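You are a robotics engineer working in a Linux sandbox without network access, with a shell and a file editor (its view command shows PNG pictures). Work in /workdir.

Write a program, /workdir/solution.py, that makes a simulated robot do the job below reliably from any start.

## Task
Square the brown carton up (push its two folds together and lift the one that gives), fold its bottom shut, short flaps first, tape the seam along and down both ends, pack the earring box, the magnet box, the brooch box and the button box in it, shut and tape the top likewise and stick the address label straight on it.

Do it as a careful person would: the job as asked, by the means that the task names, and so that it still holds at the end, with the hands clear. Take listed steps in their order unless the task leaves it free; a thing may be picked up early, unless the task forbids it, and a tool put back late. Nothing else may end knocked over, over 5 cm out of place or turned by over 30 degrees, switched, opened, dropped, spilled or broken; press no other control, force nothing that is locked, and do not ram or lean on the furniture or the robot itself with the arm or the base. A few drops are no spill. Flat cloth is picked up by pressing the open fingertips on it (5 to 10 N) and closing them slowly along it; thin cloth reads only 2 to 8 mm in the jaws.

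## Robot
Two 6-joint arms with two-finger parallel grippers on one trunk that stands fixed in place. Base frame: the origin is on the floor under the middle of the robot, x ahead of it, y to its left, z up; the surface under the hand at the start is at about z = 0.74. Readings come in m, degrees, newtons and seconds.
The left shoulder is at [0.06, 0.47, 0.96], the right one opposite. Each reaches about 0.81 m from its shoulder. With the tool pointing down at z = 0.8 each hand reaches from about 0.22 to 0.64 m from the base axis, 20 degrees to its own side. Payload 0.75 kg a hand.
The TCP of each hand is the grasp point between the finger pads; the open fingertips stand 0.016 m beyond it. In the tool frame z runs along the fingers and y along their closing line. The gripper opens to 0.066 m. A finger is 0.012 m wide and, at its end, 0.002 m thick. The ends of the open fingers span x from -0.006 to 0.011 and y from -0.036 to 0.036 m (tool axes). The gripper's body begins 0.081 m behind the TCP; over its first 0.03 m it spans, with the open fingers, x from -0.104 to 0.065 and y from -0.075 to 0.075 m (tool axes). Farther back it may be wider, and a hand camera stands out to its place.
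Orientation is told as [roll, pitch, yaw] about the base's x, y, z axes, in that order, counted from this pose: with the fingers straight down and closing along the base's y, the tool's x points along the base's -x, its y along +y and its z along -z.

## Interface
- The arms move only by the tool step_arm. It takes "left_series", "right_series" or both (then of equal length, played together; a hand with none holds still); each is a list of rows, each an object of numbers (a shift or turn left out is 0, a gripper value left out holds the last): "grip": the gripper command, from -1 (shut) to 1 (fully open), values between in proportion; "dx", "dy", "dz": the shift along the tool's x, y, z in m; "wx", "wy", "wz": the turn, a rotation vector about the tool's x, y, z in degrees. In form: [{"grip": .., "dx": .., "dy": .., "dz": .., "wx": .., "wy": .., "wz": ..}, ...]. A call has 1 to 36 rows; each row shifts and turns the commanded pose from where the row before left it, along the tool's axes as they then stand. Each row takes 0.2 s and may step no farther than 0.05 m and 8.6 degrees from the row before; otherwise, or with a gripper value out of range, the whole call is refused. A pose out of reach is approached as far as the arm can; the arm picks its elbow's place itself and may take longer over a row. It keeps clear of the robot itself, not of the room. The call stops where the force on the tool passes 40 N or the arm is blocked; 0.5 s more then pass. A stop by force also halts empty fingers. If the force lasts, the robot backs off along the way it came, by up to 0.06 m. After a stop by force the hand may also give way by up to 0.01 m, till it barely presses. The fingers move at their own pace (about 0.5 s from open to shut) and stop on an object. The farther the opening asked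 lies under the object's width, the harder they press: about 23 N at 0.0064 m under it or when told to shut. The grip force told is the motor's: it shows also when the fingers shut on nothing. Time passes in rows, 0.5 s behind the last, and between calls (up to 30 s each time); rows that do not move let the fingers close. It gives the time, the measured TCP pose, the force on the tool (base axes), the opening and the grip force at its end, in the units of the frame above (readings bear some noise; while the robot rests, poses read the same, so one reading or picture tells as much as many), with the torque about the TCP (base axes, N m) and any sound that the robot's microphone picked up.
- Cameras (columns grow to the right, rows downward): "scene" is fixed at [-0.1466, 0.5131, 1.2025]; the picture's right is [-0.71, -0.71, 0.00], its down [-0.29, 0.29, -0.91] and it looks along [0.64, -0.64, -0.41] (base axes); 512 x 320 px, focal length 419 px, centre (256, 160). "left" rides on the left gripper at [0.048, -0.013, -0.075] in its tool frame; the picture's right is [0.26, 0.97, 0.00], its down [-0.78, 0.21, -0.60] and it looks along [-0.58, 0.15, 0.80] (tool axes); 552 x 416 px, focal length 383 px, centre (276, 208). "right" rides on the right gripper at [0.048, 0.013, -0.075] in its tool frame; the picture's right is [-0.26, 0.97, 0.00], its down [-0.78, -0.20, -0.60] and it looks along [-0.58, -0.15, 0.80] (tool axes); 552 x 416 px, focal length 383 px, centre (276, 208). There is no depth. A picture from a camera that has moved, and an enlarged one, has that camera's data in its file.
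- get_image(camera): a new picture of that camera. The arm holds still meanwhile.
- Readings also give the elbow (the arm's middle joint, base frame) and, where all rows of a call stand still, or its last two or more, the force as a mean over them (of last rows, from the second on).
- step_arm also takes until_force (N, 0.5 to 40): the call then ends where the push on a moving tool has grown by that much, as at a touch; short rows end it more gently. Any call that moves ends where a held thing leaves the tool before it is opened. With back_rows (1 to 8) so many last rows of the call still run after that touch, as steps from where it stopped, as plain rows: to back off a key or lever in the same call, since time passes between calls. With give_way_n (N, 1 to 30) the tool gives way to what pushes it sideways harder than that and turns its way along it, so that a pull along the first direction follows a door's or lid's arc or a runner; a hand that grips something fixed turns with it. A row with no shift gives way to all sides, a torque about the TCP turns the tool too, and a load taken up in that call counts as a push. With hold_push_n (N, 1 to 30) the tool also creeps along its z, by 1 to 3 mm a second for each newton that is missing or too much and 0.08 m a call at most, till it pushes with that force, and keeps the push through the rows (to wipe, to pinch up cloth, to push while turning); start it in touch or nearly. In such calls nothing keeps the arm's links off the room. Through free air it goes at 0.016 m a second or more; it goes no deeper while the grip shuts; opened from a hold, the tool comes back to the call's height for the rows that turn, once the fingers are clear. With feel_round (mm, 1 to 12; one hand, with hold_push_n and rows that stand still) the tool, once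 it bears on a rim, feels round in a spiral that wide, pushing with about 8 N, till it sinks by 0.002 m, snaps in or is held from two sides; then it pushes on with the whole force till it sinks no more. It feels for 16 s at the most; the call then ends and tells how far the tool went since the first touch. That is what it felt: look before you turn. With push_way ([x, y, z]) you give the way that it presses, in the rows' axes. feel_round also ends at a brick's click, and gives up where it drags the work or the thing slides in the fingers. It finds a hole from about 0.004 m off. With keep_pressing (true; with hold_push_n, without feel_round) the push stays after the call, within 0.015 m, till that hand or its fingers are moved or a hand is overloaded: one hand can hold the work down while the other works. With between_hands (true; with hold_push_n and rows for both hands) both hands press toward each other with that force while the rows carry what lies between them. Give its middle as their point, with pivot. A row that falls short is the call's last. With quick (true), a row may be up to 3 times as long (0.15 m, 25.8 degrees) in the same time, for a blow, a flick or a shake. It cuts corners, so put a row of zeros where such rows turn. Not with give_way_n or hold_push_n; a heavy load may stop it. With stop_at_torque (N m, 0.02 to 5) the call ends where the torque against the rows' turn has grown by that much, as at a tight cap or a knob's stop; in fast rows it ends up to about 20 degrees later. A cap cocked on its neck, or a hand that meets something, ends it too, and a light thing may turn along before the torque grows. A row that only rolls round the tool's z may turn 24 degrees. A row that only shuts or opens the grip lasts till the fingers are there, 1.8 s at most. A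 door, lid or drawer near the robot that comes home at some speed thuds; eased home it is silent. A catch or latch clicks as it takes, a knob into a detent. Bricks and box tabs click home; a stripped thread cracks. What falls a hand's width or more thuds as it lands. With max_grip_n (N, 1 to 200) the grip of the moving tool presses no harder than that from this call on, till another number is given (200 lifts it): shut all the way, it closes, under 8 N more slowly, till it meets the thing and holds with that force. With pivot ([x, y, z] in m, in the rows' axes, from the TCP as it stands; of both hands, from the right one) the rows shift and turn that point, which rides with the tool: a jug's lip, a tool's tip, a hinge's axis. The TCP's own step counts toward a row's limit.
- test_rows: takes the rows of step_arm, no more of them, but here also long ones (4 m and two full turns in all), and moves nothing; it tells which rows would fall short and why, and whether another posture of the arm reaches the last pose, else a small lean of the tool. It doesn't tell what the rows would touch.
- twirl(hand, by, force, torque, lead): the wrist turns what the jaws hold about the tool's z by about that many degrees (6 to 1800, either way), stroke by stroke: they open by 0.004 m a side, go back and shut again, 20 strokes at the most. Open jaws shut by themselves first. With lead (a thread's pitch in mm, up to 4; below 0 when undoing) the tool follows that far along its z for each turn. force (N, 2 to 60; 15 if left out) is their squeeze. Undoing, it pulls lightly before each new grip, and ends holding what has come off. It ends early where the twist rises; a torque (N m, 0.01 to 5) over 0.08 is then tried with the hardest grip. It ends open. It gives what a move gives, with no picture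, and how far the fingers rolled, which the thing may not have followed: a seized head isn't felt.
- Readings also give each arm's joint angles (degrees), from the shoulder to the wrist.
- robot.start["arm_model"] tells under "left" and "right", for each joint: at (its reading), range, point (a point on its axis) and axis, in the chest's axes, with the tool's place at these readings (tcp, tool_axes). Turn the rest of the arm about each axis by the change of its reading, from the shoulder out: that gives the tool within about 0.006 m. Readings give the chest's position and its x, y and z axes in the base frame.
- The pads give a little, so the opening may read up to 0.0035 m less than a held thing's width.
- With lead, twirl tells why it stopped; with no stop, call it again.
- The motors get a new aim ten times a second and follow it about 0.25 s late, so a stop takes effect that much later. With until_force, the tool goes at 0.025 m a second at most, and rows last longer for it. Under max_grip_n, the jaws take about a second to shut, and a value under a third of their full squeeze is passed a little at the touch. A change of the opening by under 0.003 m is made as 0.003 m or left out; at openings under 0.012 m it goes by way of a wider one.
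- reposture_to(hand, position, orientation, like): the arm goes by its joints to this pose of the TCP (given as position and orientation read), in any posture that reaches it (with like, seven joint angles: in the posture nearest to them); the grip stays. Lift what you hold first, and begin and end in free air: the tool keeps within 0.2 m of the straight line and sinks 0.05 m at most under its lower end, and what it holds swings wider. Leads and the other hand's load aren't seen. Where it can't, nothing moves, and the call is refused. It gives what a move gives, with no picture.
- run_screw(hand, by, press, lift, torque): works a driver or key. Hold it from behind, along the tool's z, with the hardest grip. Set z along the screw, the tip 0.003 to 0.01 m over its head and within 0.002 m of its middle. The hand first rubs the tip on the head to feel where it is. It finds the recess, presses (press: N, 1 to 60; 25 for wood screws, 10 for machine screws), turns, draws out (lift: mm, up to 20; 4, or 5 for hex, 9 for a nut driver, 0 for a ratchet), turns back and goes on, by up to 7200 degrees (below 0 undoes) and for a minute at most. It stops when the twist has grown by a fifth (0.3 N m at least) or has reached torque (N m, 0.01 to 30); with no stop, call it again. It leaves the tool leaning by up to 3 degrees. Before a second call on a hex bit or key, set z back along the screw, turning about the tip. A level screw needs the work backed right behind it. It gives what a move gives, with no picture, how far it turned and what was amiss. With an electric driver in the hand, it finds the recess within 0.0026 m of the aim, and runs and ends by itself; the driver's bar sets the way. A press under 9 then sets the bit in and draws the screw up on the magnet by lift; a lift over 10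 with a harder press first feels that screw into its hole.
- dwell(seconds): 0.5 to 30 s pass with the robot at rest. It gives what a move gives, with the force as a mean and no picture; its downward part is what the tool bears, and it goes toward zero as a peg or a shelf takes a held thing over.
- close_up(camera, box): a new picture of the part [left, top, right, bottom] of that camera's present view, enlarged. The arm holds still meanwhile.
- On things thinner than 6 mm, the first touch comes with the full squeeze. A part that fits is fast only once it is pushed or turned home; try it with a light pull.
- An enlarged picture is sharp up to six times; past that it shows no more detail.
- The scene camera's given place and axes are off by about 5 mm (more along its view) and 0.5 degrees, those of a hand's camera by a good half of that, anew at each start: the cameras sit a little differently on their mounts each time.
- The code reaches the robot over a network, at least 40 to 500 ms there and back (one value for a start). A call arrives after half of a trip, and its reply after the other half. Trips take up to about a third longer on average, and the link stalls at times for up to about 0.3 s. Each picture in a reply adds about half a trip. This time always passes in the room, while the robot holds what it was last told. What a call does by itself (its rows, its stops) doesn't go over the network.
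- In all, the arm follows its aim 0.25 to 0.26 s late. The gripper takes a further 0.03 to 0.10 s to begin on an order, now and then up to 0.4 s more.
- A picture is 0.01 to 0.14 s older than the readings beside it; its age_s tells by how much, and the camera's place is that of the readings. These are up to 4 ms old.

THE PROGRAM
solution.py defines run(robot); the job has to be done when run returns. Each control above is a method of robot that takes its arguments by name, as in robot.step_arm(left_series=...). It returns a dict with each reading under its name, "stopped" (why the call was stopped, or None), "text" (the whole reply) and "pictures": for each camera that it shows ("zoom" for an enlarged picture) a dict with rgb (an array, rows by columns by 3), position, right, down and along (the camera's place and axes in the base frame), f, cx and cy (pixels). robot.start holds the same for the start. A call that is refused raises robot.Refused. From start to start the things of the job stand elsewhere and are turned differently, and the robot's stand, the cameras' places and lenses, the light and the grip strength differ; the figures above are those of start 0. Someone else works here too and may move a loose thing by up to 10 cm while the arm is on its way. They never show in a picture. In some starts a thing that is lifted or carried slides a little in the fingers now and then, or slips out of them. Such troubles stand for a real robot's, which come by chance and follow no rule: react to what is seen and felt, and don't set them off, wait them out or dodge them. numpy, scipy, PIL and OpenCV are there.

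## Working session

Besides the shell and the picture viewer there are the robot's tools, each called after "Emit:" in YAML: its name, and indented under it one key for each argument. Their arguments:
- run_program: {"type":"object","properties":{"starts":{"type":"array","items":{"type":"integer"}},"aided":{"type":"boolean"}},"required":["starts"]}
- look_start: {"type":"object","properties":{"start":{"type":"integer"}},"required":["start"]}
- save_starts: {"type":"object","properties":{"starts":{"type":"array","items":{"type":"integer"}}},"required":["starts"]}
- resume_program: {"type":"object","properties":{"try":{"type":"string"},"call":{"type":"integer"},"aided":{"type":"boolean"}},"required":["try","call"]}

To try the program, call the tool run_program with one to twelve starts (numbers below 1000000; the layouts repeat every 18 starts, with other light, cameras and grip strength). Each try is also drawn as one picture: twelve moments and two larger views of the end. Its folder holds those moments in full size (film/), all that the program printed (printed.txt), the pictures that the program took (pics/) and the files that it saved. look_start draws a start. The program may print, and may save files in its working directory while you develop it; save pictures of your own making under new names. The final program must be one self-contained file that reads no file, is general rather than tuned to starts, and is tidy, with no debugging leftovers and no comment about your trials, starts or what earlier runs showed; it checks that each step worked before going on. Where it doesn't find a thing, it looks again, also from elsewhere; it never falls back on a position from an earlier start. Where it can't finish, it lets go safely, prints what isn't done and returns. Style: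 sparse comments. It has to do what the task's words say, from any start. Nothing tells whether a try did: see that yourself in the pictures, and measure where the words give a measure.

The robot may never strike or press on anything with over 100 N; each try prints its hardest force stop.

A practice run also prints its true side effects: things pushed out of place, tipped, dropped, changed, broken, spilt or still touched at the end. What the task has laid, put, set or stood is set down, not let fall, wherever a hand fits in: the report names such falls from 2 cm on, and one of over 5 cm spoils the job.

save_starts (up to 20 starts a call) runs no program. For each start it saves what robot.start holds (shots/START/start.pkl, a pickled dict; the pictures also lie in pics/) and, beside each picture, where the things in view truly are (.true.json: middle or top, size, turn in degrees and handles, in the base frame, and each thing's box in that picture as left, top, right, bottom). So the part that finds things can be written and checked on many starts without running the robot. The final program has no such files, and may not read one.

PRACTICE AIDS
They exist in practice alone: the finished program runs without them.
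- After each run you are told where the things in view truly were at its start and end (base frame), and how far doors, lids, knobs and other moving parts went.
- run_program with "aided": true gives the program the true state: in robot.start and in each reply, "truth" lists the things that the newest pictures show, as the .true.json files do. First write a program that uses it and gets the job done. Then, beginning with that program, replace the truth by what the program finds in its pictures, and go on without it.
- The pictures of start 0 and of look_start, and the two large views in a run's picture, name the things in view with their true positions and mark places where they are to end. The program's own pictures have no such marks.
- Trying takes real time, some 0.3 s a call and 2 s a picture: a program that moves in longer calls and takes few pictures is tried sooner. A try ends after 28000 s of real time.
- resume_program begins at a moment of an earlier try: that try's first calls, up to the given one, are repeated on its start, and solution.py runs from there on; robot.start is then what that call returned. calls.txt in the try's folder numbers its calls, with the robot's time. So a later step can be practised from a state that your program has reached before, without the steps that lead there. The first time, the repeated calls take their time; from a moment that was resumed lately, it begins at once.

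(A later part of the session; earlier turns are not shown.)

```bash
cd /workdir; cat $(dev/L)/log.txt | cut -c1-170 | grep -v "heard: rip" | tail -80
```

```text
== shut2 630
#630 fold the short flaps: [1, 0.025] {l: (36, 31), r: (27, 21)} 0s
   unm #636-638 carton [383,30,793] yaw -88 roll -180 [87,90,90,90,90,-42,1,-45,-4] d5 a0.88/156 s1.1 err [0,-1,0] 0.2  0s
   obs #645-647 carton [384,30,793] yaw -88 roll -180 [88,90,90,90,90,-42,89,-44,93] d4 a0.79/145 s1.6 err [0,0,1] 0.2  1s
#647 fold the long flaps: [1, 42, 0.04] {l: (29, 30), r: (41, 29)} 0s
   unm #652-654 carton [384,30,793] yaw -88 roll -180 [87,90,90,90,90,-42,89,-45,93] d1 a0.81/223 s1.2 err [0,0,0] 0.2  0s
   obs #659-661 carton [385,33,792] yaw -86 roll -180 [88,90,90,90,90,5,85,2,89] d15 a0.86/269 s1.4 err [-1,0,0] 0.2  1s
#661 fold the long flaps: [1, 42, 0.04] {l: (37, 35), r: (34, 30)} 0s
   unm #666-668 carton [385,32,792] yaw -86 roll -180 [87,90,90,90,90,5,85,2,90] d1 a0.85/258 s1.1 err [-1,0,0] 0.2  0s
   obs #676-678 carton [386,32,792] yaw -86 roll -179 [88,90,90,90,90,49,87,51,91] d3 a0.90/274 s1.7 err [0,-1,0] 0.2  1s
MARK shut2_1 call 678 075_start1
== seal2 678
#678 move the carton: [(0.4, -0.135, -42), (1, 20, 30, 180)] {l: (25, 20), r: (38, 39)} 0s
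   unm #683-685 carton [386,32,792] yaw -86 roll -179 [88,90,90,90,90,49,87,51,91] d0 a0.20/181 s1.8 err [7,-19,-11] 4.6  0s
   MOVED?
   obs #686-688 carton [383,51,795] yaw -90 roll -178 [87,90,90,90,90,60,81,30,84] d34 a0.61/208 s1.5 err [5,0,-8] 0.4 [0,0,0,0,0,9,-8,-21,-5] 2s
#688 move the carton: [(0.4, -0.135, -42), (1, 20, 15, 180)] {l: (25, 19), r: (40, 39)} 0s
   unm #691-693 carton [383,51,794] yaw -90 roll -178 [87,90,90,90,90,59,81,31,84] d3 a0.52/189 s1.2 err [0,0,2] 0.3 [0,0,0,0,0,8,-7,-21,-5] 0s
   obs #701-703 carton [399,-134,792] yaw -44 roll 180 [88,90,90,90,90,48,81,51,90] d21 a0.81/132 s1.3 err [0,-1,0] -0.1 [0,0,0,0,0,-3,-7,0,1] 0s
#703 pick the tape gun up: [0, 42] {r: (15, 28)} 0s
   unm #706-708 gun [490,-444,772] yaw 25 d1 a0.86/56 s1.1 err [3,-3,0] 0.9 0s
#713 hold the gun up: [0.13, 0.09, 80] {r: (57, 39)} 0s
   obs #716-719 gun [511,-237,1082] yaw -49 d6 a0.74/111 s1.2 err [2,-4,-1] 1s
#719 tape the seam: [] {r: (25, 25)} 0s
   unm #723-723 carton [400,-134,792] yaw -44 roll 180 [88,90,90,90,90,51,81,52,90] d3 a0.87/105 s1.8 err [0,-1,0] 0.1 [0,0,0,0,0,0,-7,1,1] 0s
#724 hold the carton: [-0.06, 42] {l: (27, 20)} 0s
      [121.  -0. -42.] [114.   1. -41.] 7 0.0218 [16.8  1.2 -3.9]
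      [121.  -0. -22.] [113.  -1. -24.] 7 0.0222 [  5.8  -2.4 -11.7]
      [121.  -0.  -3.] [112.  -1.  -5.] 7 0.0222 [  4.8  -2.6 -11.5]
      [86.  0. 12.] [88.  2. 13.] 0 0.0218 [ 4.   0.7 14.7]
      [70.  0. 12.] [74. -1. 13.] 0 0.0218 [9.8 5.8 4.9]
      [50.  0. 12.] [55. -1. 13.] 0 0.0218 [9.4 5.9 4.8]
      [30. -0. 12.] [35. -4. 14.] 0 0.0218 [6.3 1.9 2.5]
      [30. -0. 12.] [30. -5. 14.] 0 0.0218 [3.5 2.3 2.9]
      [ 0.  0. 12.] [ 7.  1. 13.] 0 0.0218 [-3.1 -8.4  4.6]
      [-30.  -0.  12.] [-23.  -1.  12.] 0 0.0218 [-2.  -9.9  3.5]
      [-60.  -0.  12.] [-54.  -2.  11.] 0 0.0218 [ -1.4 -10.9   2. ]
      [-90.  -0.  12.] [-86.  -1.   9.] 0 0.0218 [  0.5 -12.8   1.8]
#745 hold the carton: [-0.02, -55, 72, -1] {l: (8, 12)} 0s
      [-90.  -0.  12.] [-89.  -0.   9.] 2 0.0218 [ 0.1  4.1 -2.3]
      [-104.    0.   12.] [-101.   -1.    9.] 2 0.0218 [  0.3 -14.9   0.6]
      [-121.    0.  -12.] [-105.   -2.  -12.] 14 0.0226 [-4.3  6.9 -6.8]
      [-121.    0.  -30.] [-104.   -2.  -29.] 14 0.0226 [-4.5  2.9  0.6]
   TEXT 759 ['heard: snap, rip']
      [-121.    0.  -45.] [-104.   -2.  -45.] 14 0.0226 [-5.   5.   0.2]
      [-121.    0.  -60.] [-104.   -1.  -59.] 14 0.0226 [-4.6  5.   0.8]
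      [-121.    0.  -76.] [-103.   -1.  -74.] 14 0.0226 [-4.8 -8.7  1.9]
   TEXT 767 ['heard: snap']
   TEXT 773 ["left hand out of reach, approached as far as the arm can: row 28 (row 28: the arm would meet the robot's body; short by 0.032 m and 7.0 degrees)"]
   obs #770-774 carton [400,-134,792] yaw -44 roll 180 [88,90,90,90,90,90,90,90,90] d0 a0.88/80 s4.7 err [-2,3,0] 0.1  3s
TROUBLE a move stopped short: out of reach
MARK trouble_1 call 774 075_start1
```

View /workdir/runs/075_start1/film.png

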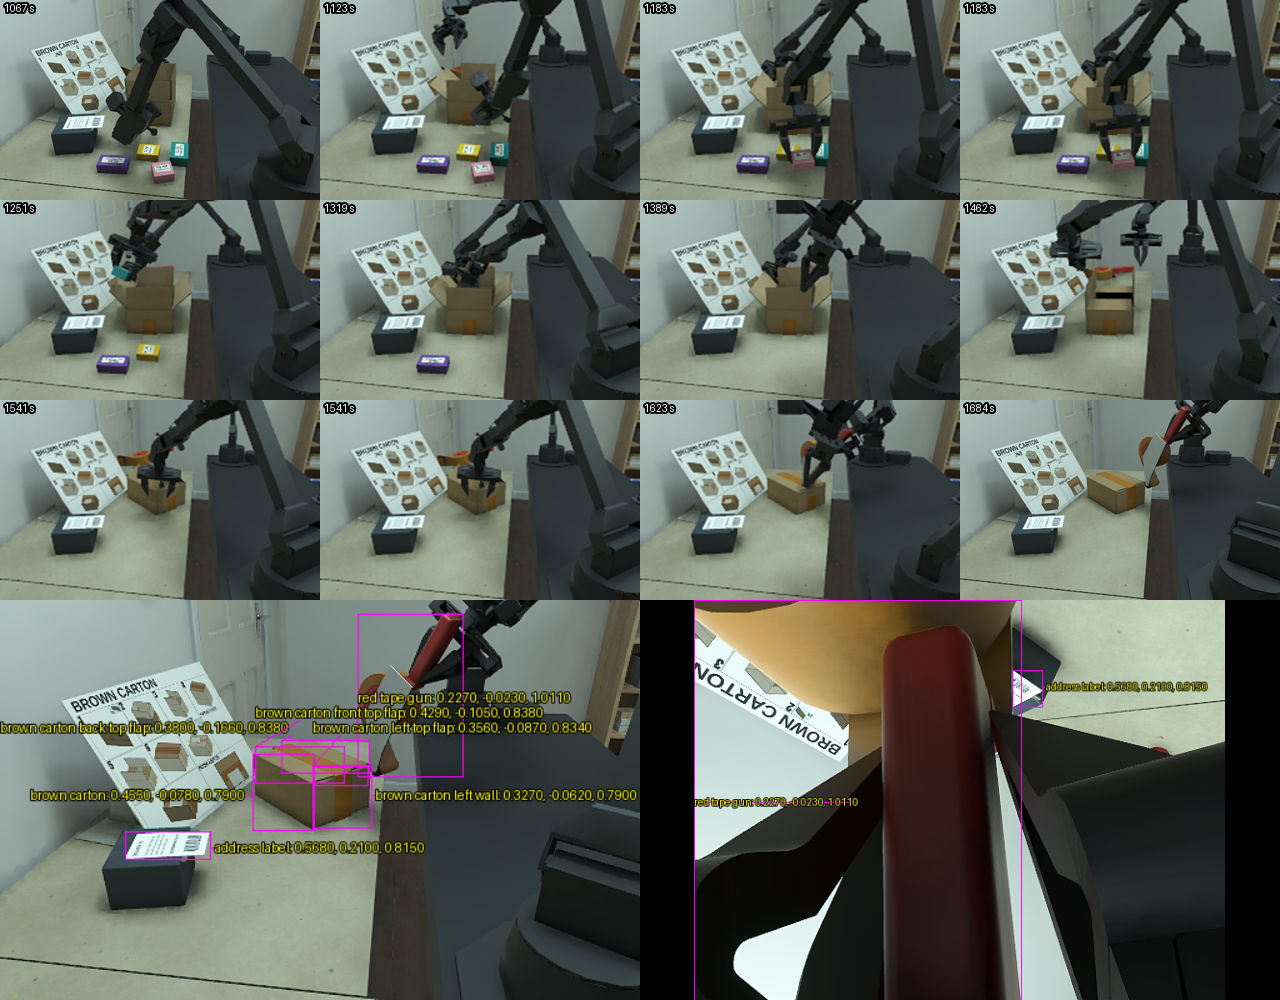

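```bash
cd /workdir; wc -l src/*.py; ls runs | tail -5
```

```text
   187 src/10_core.py
   290 src/12_robot.py
   183 src/13_things.py
   171 src/14_plan.py
   157 src/20_calib.py
   170 src/25_fit.py
   156 src/30_see.py
   301 src/40_job.py
   146 src/42_square.py
   193 src/45_tape.py
    13 src/48_label.py
    31 src/49_work.py
  1998 total
071_start1
072_start1
073_start1
074_start10
075_start1
```

```bash
cd /workdir; cat src/10_core.py src/12_robot.py
```

```text
"""Erects a flat carton, tapes its bottom, packs four boxes, tapes its top and labels it."""
import copy
from functools import cache
from itertools import product

import cv2
import numpy as np
from scipy import ndimage, sparse
from scipy.optimize import least_squares
from scipy.sparse.linalg import spsolve
from scipy.spatial.transform import Rotation

X, Y, Z = np.eye(3)
TABLE = 0.74
HANDS = ('left', 'right')
DOWN = np.diag([-1.0, 1.0, -1.0])
CUBE = np.array(list(product((-1, 1), repeat=3)))


class Trouble(Exception):
    pass


def vec(*v):
    return np.array(v, float)


def unit(v):
    return np.asarray(v, float) / np.linalg.norm(v)


def norm(v):
    return float(np.linalg.norm(v))


def wrap(deg, period=360.0):
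    return (deg + period / 2) % period - period / 2


def turn(rv):
    """Rotation matrix of a rotation vector in degrees."""
    return cv2.Rodrigues(np.radians(np.asarray(rv, float)))[0]


def spin(axis, degrees):
    """Rotation matrices about a coordinate axis, for one angle or many."""
    a, i, j = np.radians(degrees), (axis + 1) % 3, (axis + 2) % 3
    R = np.zeros(np.shape(a) + (3, 3))
    R[..., axis, axis] = 1
    R[..., i, i] = R[..., j, j] = np.cos(a)
    R[..., j, i] = np.sin(a)
    R[..., i, j] = -R[..., j, i]
    return R


def rotvec(R):
    return Rotation.from_matrix(R).as_rotvec(degrees=True)


def rpy(roll, pitch, yaw):
    return turn(Z * yaw) @ turn(Y * pitch) @ turn(X * roll) @ DOWN


def heading(v):
    return float(np.degrees(np.arctan2(v[1], v[0])))


def axes(z, y):
    """Tool axes with the fingers along z, closing along y."""
    z = unit(z)
    y = unit(np.asarray(y, float) - z * np.dot(y, z))
    return np.stack([np.cross(y, z), y, z], 1)


class Pose:
    def __init__(self, p, R=None):
        self.p = np.array(p, float)
        self.R = np.eye(3) if R is None else np.array(R, float)

    def __matmul__(self, other):
        if isinstance(other, Pose):
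            return Pose(self.p + self.R @ other.p, self.R @ other.R)
        return np.asarray(other) @ self.R.T + self.p

    def __add__(self, shift):
        return Pose(self.p + shift, self.R)

    def __sub__(self, shift):
        return Pose(self.p - shift, self.R)

    @property
    def inv(self):
        return Pose(-self.R.T @ self.p, self.R.T)

    def about(self, point, rv):
        R = turn(rv)
        return Pose(point + R @ (self.p - point), R @ self.R)

    def toward(self, other, share):
        return Pose(self.p + (other.p - self.p) * share, self.R @ turn(rotvec(self.R.T @ other.R) * share))

    def apart(self, other):
        return norm(other.p - self.p), norm(rotvec(self.R.T @ other.R))


class Block:
    """A cuboid between two corners of a frame: obstacle, occluder and part of a model."""

    def __init__(self, frame, low, high, tint=None, yaw=0):
        low, high = np.minimum(low, high), np.maximum(low, high)
        self.pose, self.half, self.tint = frame @ Pose((low + high) / 2, spin(2, yaw) if yaw else None), (high - low) / 2, tint

    def points(self, spacing):
        ticks = [np.linspace(-h, h, int(2 * h / spacing) + 2) if 2 * h > spacing / 3 else [0.0] for h in self.half]
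        return self.pose @ np.stack(np.meshgrid(*ticks), -1).reshape(-1, 3)

    def spheres(self):
        """Rows of centre and radius that roughly fill the block."""
        radius = max(self.half.min(), 0.012)
        ticks = [np.linspace(radius - h, h - radius, int(h / radius) + 1) if h > radius else [0.0] for h in self.half]
        centres = self.pose @ np.stack(np.meshgrid(*ticks), -1).reshape(-1, 3)
        return np.c_[centres, np.full(len(centres), radius * 1.15)]


class Solid:
    def __init__(self, blocks):
        self.p = np.array([b.pose.p for b in blocks]).reshape(-1, 3)
        self.R = np.array([b.pose.R for b in blocks]).reshape(-1, 3, 3)
        self.half = np.array([b.half for b in blocks]).reshape(-1, 3).T[..., None]
        self.axes = np.ascontiguousarray(self.R.transpose(2, 0, 1))
        self.origin = (self.axes * self.p).sum(2, keepdims=True)

    def distance(self, points):
        d = np.abs(self.axes @ points.T - self.origin) - self.half
        return (np.sqrt((np.maximum(d, 0) ** 2).sum(0)) + np.minimum(d.max(0), 0)).min(0, initial=9.0)

    def depth(self, eye, rays):
        """How many of its lengths each ray runs before it meets the solid."""
        start, step = self.axes @ eye[:, None] - self.origin, self.axes @ rays.T + 1e-12
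        a, b = (-self.half - start) / step, (self.half - start) / step
        enter, leave = np.minimum(a, b).max(0), np.maximum(a, b).min(0)
        return np.where((enter <= leave) & (enter > 0), enter, np.inf).min(0, initial=np.inf)


class Camera:
    """A picture and the place it was taken from."""

    def __init__(self, picture):
        self.rgb = np.ascontiguousarray(picture['rgb'])
        R = np.stack([picture[k] for k in ('right', 'down', 'along')], 1)
        self.pose = Pose(picture['position'], Rotation.from_matrix(R).as_matrix())
        self.f = float(picture['f'])
        self.centre = vec(picture['cx'], picture['cy']) - 0.5
        self.size = vec(self.rgb.shape[1], self.rgb.shape[0])
        self.free = np.full(self.rgb.shape[:2], 9.0, np.float32)

    def project(self, points):
        d = (np.asarray(points) - self.pose.p) @ self.pose.R
        return self.centre + self.f * d[..., :2] / np.maximum(d[..., 2:], 1e-3)

    def rays(self, pixels):
        d = (np.asarray(pixels, float) - self.centre) / self.f
        return np.concatenate([d, np.ones_like(d[..., :1])], -1) @ self.pose.R.T

    def hide(self, points):
        """Notes how deep the view is free where the hull of these points of the robot stands."""
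        depth = self.depth(points)
        if (depth > 0.008).sum() > 2:
            hull = cv2.convexHull(np.clip(self.project(points[depth > 0.008]), -2e4, 2e4).astype(np.int32))
            self.free = np.minimum(self.free, cv2.fillConvexPoly(np.full_like(self.free, 9.0), hull, float(max(depth.min(), 0))))

    def depth(self, points):
        return (points - self.pose.p) @ self.pose.R[:, 2]

    def shows(self, points):
        depth = self.depth(points)
        return (depth > 0.03) & (self.sample(self.free, self.project(points), cv2.INTER_NEAREST) > depth)

    def sample(self, image, pixels, way=cv2.INTER_LINEAR):
        flat = np.clip(pixels, -9, 9999).astype(np.float32).reshape(-1, 2)
        rows = np.resize(flat, (len(flat) // 4096 + 1, min(max(len(flat), 1), 4096), 2))
        values = cv2.remap(image, rows, None, way).reshape((-1,) + image.shape[2:])
        return values[:len(flat)].reshape(pixels.shape[:-1] + image.shape[2:])

    def hit(self, pixels, level, normal=Z):
        r = self.rays(pixels)
        return self.pose.p + r * ((level - self.pose.p @ normal) / (r @ normal))[..., None]


# ---------------------------------------------------------------- the robot

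class Arm:
    """Kinematics and shape of one arm, its calibration and the state of its command."""
    UPPER, FORE, HAND, CRANK = 0.3059, 0.3, 0.2, 11.31
    LOW = vec(-170, -100, 6, -170, -101, -171)
    HIGH = vec(170, 67, 174, 170, 122, 171)
    FRICTION, BINDING = vec(0.14, 0.38, 0.38, 0.14, 0.18, 0.19), vec(0, 1.05, 0, 0, 0, 0)
    SAG = vec(0, 2.05, 0.8, 7.0, 2.5, 0)
    GIVE = vec(0.3, 0.23, 0.23, 0.6, 0.4, 3.0)
    SWEEP = np.radians([0.6, 0.6, 0.45, 0.25, 0.3, 0.15])
    FINGER = np.array([[0.003, 0.002, 0.010, 0.007], [0.002, 0.005, -0.005, 0.011],
                       [-0.001, 0.009, -0.025, 0.016], [-0.005, 0.013, -0.05, 0.022]])
    PALM = np.array([[x, y, -0.081, 0.014] for x in (-0.019, 0.009) for y in np.linspace(-0.064, 0.064, 6)]
                    + [[-0.082, 0, -0.115, 0.031], [-0.045, 0, -0.135, 0.022]])

    def __init__(self, name, model):
        self.name = name
        self.side = 1 if name == 'left' else -1
        self.shoulder = vec(*model['point'][1]) + vec(0, 0, 0.96)
        self.signs = vec(-self.side, 1, 1, -self.side, 1, -self.side)
        self.offset = np.zeros(6)
        self.mount = Pose(np.zeros(3))
        self.bias = np.zeros(6)
        self.drift = np.zeros(6)
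        self.command = self.goal = self.q = self.read = self.read_q = self.force = self.camera = self.lens = None
        self.gap = 0.066
        self.load, self.held = None, np.zeros((0, 4))
        self.weight, self.centre_of_mass = 0.0, np.zeros(3)

    def chain(self, q):
        """Tool pose, joint axes and a point on each axis, for one posture or many."""
        q = np.transpose(q)
        R = spin(2, q[0])
        elbow = self.shoulder + self.UPPER * (R @ spin(1, q[1] + self.CRANK))[..., 2]
        fore = R @ spin(1, q[1] + q[2] - 90)
        wrist = elbow + self.FORE * fore[..., 0]
        rolled = fore @ spin(0, q[3])
        bent = rolled @ spin(1, q[4])
        tool = bent @ spin(0, q[5]) @ spin(1, 90)
        base = self.shoulder + 0 * elbow
        directions = np.array([R[..., 2], R[..., 1], R[..., 1], fore[..., 0], rolled[..., 1], bent[..., 0]])
        return Pose(wrist + self.HAND * tool[..., 2], tool), directions, np.array([base, base, elbow, wrist, wrist, wrist])

    def forward(self, q):
        return self.chain(q)[0]

    def inverse(self, pose, near):
        w = pose.p - self.HAND * pose.R[:, 2] - self.shoulder
        a, b = self.UPPER, self.FORE
        d = np.clip(norm(w), 0.05, a + b - 1e-6)
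        lift = np.degrees(np.arctan2(w[2], np.hypot(w[0], w[1])) + np.arccos((a * a + d * d - b * b) / (2 * a * d)))
        slope = lift - 180 + np.degrees(np.arccos((a * a + b * b - d * d) / (2 * a * b)))
        q = vec(heading(w), 90 - lift - self.CRANK, lift + self.CRANK - slope, 0, 0, 0)
        M = spin(1, slope) @ spin(2, -q[0]) @ pose.R @ spin(1, -90)
        wrist = np.degrees([np.arctan2(M[1, 0], -M[2, 0]), np.arccos(np.clip(M[0, 0], -1, 1)), np.arctan2(M[0, 1], M[0, 2])])
        options = [near[3:] + wrap(v - near[3:]) for v in (wrist, vec(wrist[0] + 180, -wrist[1], wrist[2] + 180))]
        q[3:] = min(options, key=lambda v: norm(v - near[3:]))
        return q

    def postures(self, pose):
        q = self.inverse(pose, vec(0, 0, 0, 0, 90, 0))
        return [np.r_[q[:3], wrap(w)] for w in (q[3:], vec(q[3] + 180, -q[4], q[5] + 180))]

    def track(self, poses, q, step=0.025, twist=8.0):
        """Joint angles along straight lines through the poses, beginning at q."""
        qs = [q]
        for a, b in zip(poses, poses[1:]):
            shift, angle = a.apart(b)
            n = int(max(shift / step, angle / twist)) + 1
            for k in range(1, n + 1):
                qs.append(self.inverse(a.toward(b, k / n), qs[-1]))
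        return np.array(qs)

    def margin(self, q):
        """Degrees left before a joint limit or the stretched elbow."""
        q = np.atleast_2d(q)
        r = q - self.offset
        return float(min((r - self.LOW).min(), (self.HIGH - r).min(), q[:, 2].min() - self.CRANK - 12))

    def bend(self, q):
        """Degrees from the straight wrist, near which rows can't be followed."""
        return np.abs(q[..., 4] - self.offset[4])

    def hand(self, gap=None):
        """Rows of centre and radius in the tool's frame: 17 for wrist and palm, then the fingers and what they hold."""
        finger = self.FINGER + [0, (self.gap if gap is None else gap) / 2, 0, 0]
        return np.vstack([[[0, 0, -0.16, 0.034], [0, 0, -0.122, 0.034], [0.049, -0.013 * self.side, -0.088, 0.021]],
                          self.PALM, finger, finger * [1, -1, 1, 1], self.held])

    def body(self, q, gap=None):
        """Centres and radii of spheres that cover the arm: 10 for the links, then the hand."""
        (tool, _, joints), hand = self.chain(q), self.hand(gap)
        centres = np.concatenate([np.linspace(joints[1], joints[2], 7, axis=-2)[..., 3:, :],
                                  np.linspace(joints[2], joints[3], 7, axis=-2)[..., 1:, :],
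                                  tool.p[..., None, :] + hand[:, :3] @ np.swapaxes(tool.R, -1, -2)], -2)
        return centres, np.r_[[0.042] * 4, [0.036] * 6, hand[:, 3]]

    def uprightness(self, qs):
        """How far the top of the held thing points up, from -1 to 1."""
        return self.forward(qs).R[:, 2] @ self.load[1].pose.R[:, 2] if self.load else np.ones(len(qs))

    def hulls(self, q):
        """Convex pieces of the arm, for masking pictures."""
        tool = self.forward(q)
        for s in (1, -1):
            yield tool @ np.array([[x, s * (self.gap / 2 + y), 0.0175 - d] for d in np.linspace(0, 0.09, 19)
                                   for x in (-0.0045 - 0.42 * d, 0.0105 + 0.17 * d) for y in (-0.0012, 0.004 + 0.42 * d)])
        ball = Rotation.create_group('O').apply(unit([1, 2, 3])) * 1.3
        centres, radii = self.body(q)
        for group in (np.s_[:4], np.s_[3:10], np.s_[9:12], np.s_[13:25], np.s_[25:27], np.s_[11:13]):
            yield (centres[group, None] + radii[group, None, None] * ball).reshape(-1, 3)

    def bearing(self, pose, force, at=None):
        """The aim with which the soft joints, standing at pose, push with that force."""
        q = self.inverse(pose, self.q)
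        tool, directions, points = self.chain(q)
        torque = (directions * np.cross((pose.p if at is None else at) - points, force)).sum(1)
        return pose @ tool.inv @ self.forward(q + self.GIVE * torque)

    def motor_aim(self, q, drift):
        """The pose to command so that the sagging, sticking joints arrive at q."""
        tool, directions, points = self.chain(q)
        lever = lambda j, p: np.cross(p - points[j], -Z) @ directions[j]
        hand = tool.p - 0.11 * tool.R[:, 2]
        load = vec(0, 0.4 * lever(1, points[2]) + 0.6 * lever(1, points[3]), 0.4 * lever(2, points[3]), 0, 0, 0)
        load += [0.7 * lever(j, hand) for j in range(6)]
        carried = self.weight * vec(*[lever(j, tool @ self.centre_of_mass) for j in range(6)])
        friction = self.FRICTION + self.BINDING * np.abs(load + 0.11 * carried)
        return self.forward(q - self.offset - self.SAG * load - self.GIVE * carried + friction * drift + self.bias)

    def take(self, reading):
        self.read = Pose(reading[self.name + '_position'], rpy(*reading[self.name + '_orientation']))
        near = np.delete(reading[self.name + '_joint angles'], 2) * self.signs
        self.read_q = self.inverse(self.read, near)
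        self.gap = reading[self.name + '_finger_gap']
        self.force = vec(*reading[self.name + '_force'])

    @property
    def now(self):
        return self.forward(self.read_q + self.offset)

    def rebase(self):
        self.q = self.read_q + self.offset
        self.goal = self.forward(self.q)

    def true_camera(self, pose, read_q):
        return self.forward(read_q + self.offset) @ self.forward(read_q).inv @ pose @ self.mount


class Rig:
    """Both arms and the cameras, in calibrated coordinates."""

    def __init__(self, robot):
        self.robot = robot
        self.arms = {h: Arm(h, robot.start['arm_model'][h]) for h in HANDS}
        self.left, self.right = self.arms['left'], self.arms['right']
        self.scene = Camera(robot.start['pictures']['scene'])
        self.take(robot.start)
        for arm in self.arms.values():
            arm.rebase()
            arm.command = arm.read
            arm.camera = Camera(robot.start['pictures'][arm.name])
            arm.lens = arm.read.inv @ arm.camera.pose

    def take(self, reading):
        self.reading = reading
        for arm in self.arms.values():
            arm.take(reading)

    def call(self, name, **arguments):
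        reply = getattr(self.robot, name)(**arguments)
        if 'left_position' in reply:
            self.take(reply)
        return reply

    def look(self, name, box=None):
        if box is None:
            view = Camera(self.call('get_image', camera=name)['pictures'][name])
        else:
            view = Camera(self.call('close_up', camera=name, box=[int(b) for b in box])['pictures']['zoom'])
        view.name, view.told = name, view.pose
        if name == 'scene':
            view.pose = self.scene.pose
        else:
            arm = self.arms[name]
            view.read_q = arm.read_q
            view.pose = arm.true_camera(view.told, view.read_q)
        for arm in self.arms.values():
            for k, hull in enumerate(arm.hulls(arm.read_q + arm.offset)):
                if k < 2 or arm.name != name:
                    view.hide(hull)
        return view

    def reposture(self, hand, q):
        """Goes by the joints, which also pins the commanded pose down."""
        arm = self.arms[hand]
        arm.drift = np.sign(q - arm.q)
        aim = arm.motor_aim(q, arm.drift)
        angles = Rotation.from_matrix(aim.R @ DOWN).as_euler('xyz', degrees=True)
        self.call('reposture_to', hand=hand, position=aim.p.tolist(), orientation=angles.tolist(),
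                  like=np.insert((q - arm.offset) * arm.signs, 2, 0).tolist())
        arm.command, arm.q, arm.goal = aim, q.copy(), arm.forward(q)

    def move(self, left=None, right=None, step=0.03, twist=7.0, **options):
        """Straight lines through the given poses."""
        ways = {h: w if isinstance(w, list) else [w] for h, w in zip(HANDS, (left, right)) if w is not None}
        tracks = {h: [] for h in ways}
        at = {h: self.arms[h].goal for h in ways}
        q = {h: self.arms[h].q for h in ways}
        for leg in zip(*ways.values()):
            spans = np.array([at[h].apart(to) for h, to in zip(ways, leg)]).max(0)
            n = max(1, int(np.ceil(max(spans[0] / step, spans[1] / twist) - 1e-6)))
            for h, to in zip(ways, leg):
                for k in range(1, n + 1):
                    q[h] = self.arms[h].inverse(at[h].toward(to, k / n), q[h])
                    tracks[h].append(q[h])
                at[h] = to
        self.play(tracks, **options)

    def swing(self, left=None, right=None, pace=6.5, **options):
        """Straight lines in joint space to the given joint angles."""
        ends = {h: q for h, q in zip(HANDS, (left, right)) if q is not None}
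        n = max(1, int(np.ceil(max(np.abs(q - self.arms[h].q).max() for h, q in ends.items()) / pace)))
        self.play({h: list(np.linspace(self.arms[h].q, q, n + 1)[1:]) for h, q in ends.items()}, **options)

    def play(self, tracks, grip=None, rest=0, **options):
        grips = grip if isinstance(grip, dict) else {h: grip for h in tracks}
        steps = {}
        for h, track in tracks.items():
            arm = self.arms[h]
            q, drift, steps[h] = arm.q, arm.drift, []
            for to in track + track[-1:] * rest:
                if arm.margin(to) < min(-2.0, arm.margin(q) - 0.01):
                    raise Trouble(f'a place is out of reach of the {h} arm')
                drift = np.clip(drift + (to - q) / 0.12, -1, 1)
                steps[h].append((to, drift, arm.motor_aim(to, drift)))
                q = to
        rows = {h: [] for h in tracks}
        last = {h: self.arms[h].command for h in tracks}
        for group in zip(*steps.values()):
            spans = np.array([last[h].apart(s[2]) for h, s in zip(tracks, group)]).max(0)
            n = max(1, int(np.ceil(max(spans[0] / 0.048, spans[1] / 8.4))))
            for h, (q, drift, aim) in zip(tracks, group):
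                rows[h] += [(q, drift, last[h].toward(aim, k / n)) for k in range(1, n + 1)]
                last[h] = aim
        for first in range(0, len(next(iter(rows.values()))), 36):
            series = {}
            for h in tracks:
                arm, series[h + '_series'] = self.arms[h], []
                for q, drift, aim in rows[h][first:first + 36]:
                    d = arm.command.inv @ aim
                    row = dict(zip(('dx', 'dy', 'dz', 'wx', 'wy', 'wz'), np.r_[d.p, rotvec(d.R)].tolist()))
                    if grips.get(h) is not None:
                        row['grip'] = float(grips[h])
                    series[h + '_series'].append(row)
                    arm.command, arm.q, arm.drift = aim, q, drift
                arm.goal = arm.forward(arm.q)
            reply = self.call('step_arm', **series, **options)
            short = 'out of reach' in reply['text']
            if short or reply['stopped']:
                for h in tracks:
                    arm = self.arms[h]
                    arm.command = arm.read
                    arm.rebase()
                    if short:
                        self.reposture(h, arm.q)
                raise Trouble('a move stopped short: ' + (reply['stopped'] or 'out of reach'))

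    def grip(self, hand, gap, rest=1, **options):
        value = np.clip(gap / 0.033 - 1, -1, 1)
        self.play({hand: [self.arms[hand].q]}, grip=value, rest=rest, **options)
        return self.arms[hand].gap

    def settle(self, *hands, within=0.0015, tries=3):
        """Takes up what the joints still lack of the goal; for free air."""
        for _ in range(tries):
            late = [h for h in hands if self.arms[h].now.apart(self.arms[h].goal)[0] > within
                    or self.arms[h].now.apart(self.arms[h].goal)[1] > within * 500]
            if not late:
                break
            for h in late:
                arm = self.arms[h]
                error = np.clip(arm.q - arm.read_q - arm.offset, -2, 2)
                back = (error * arm.drift < 0) & (np.abs(error) > 0.15)
                arm.bias = np.clip(arm.bias + np.where(error * arm.drift > 0, 0.9, 0.6 * back) * error, -3, 3)
                arm.drift = np.where(back | (error * arm.drift > 0), np.sign(error), arm.drift)
            self.play({h: [self.arms[h].q] for h in late})
```

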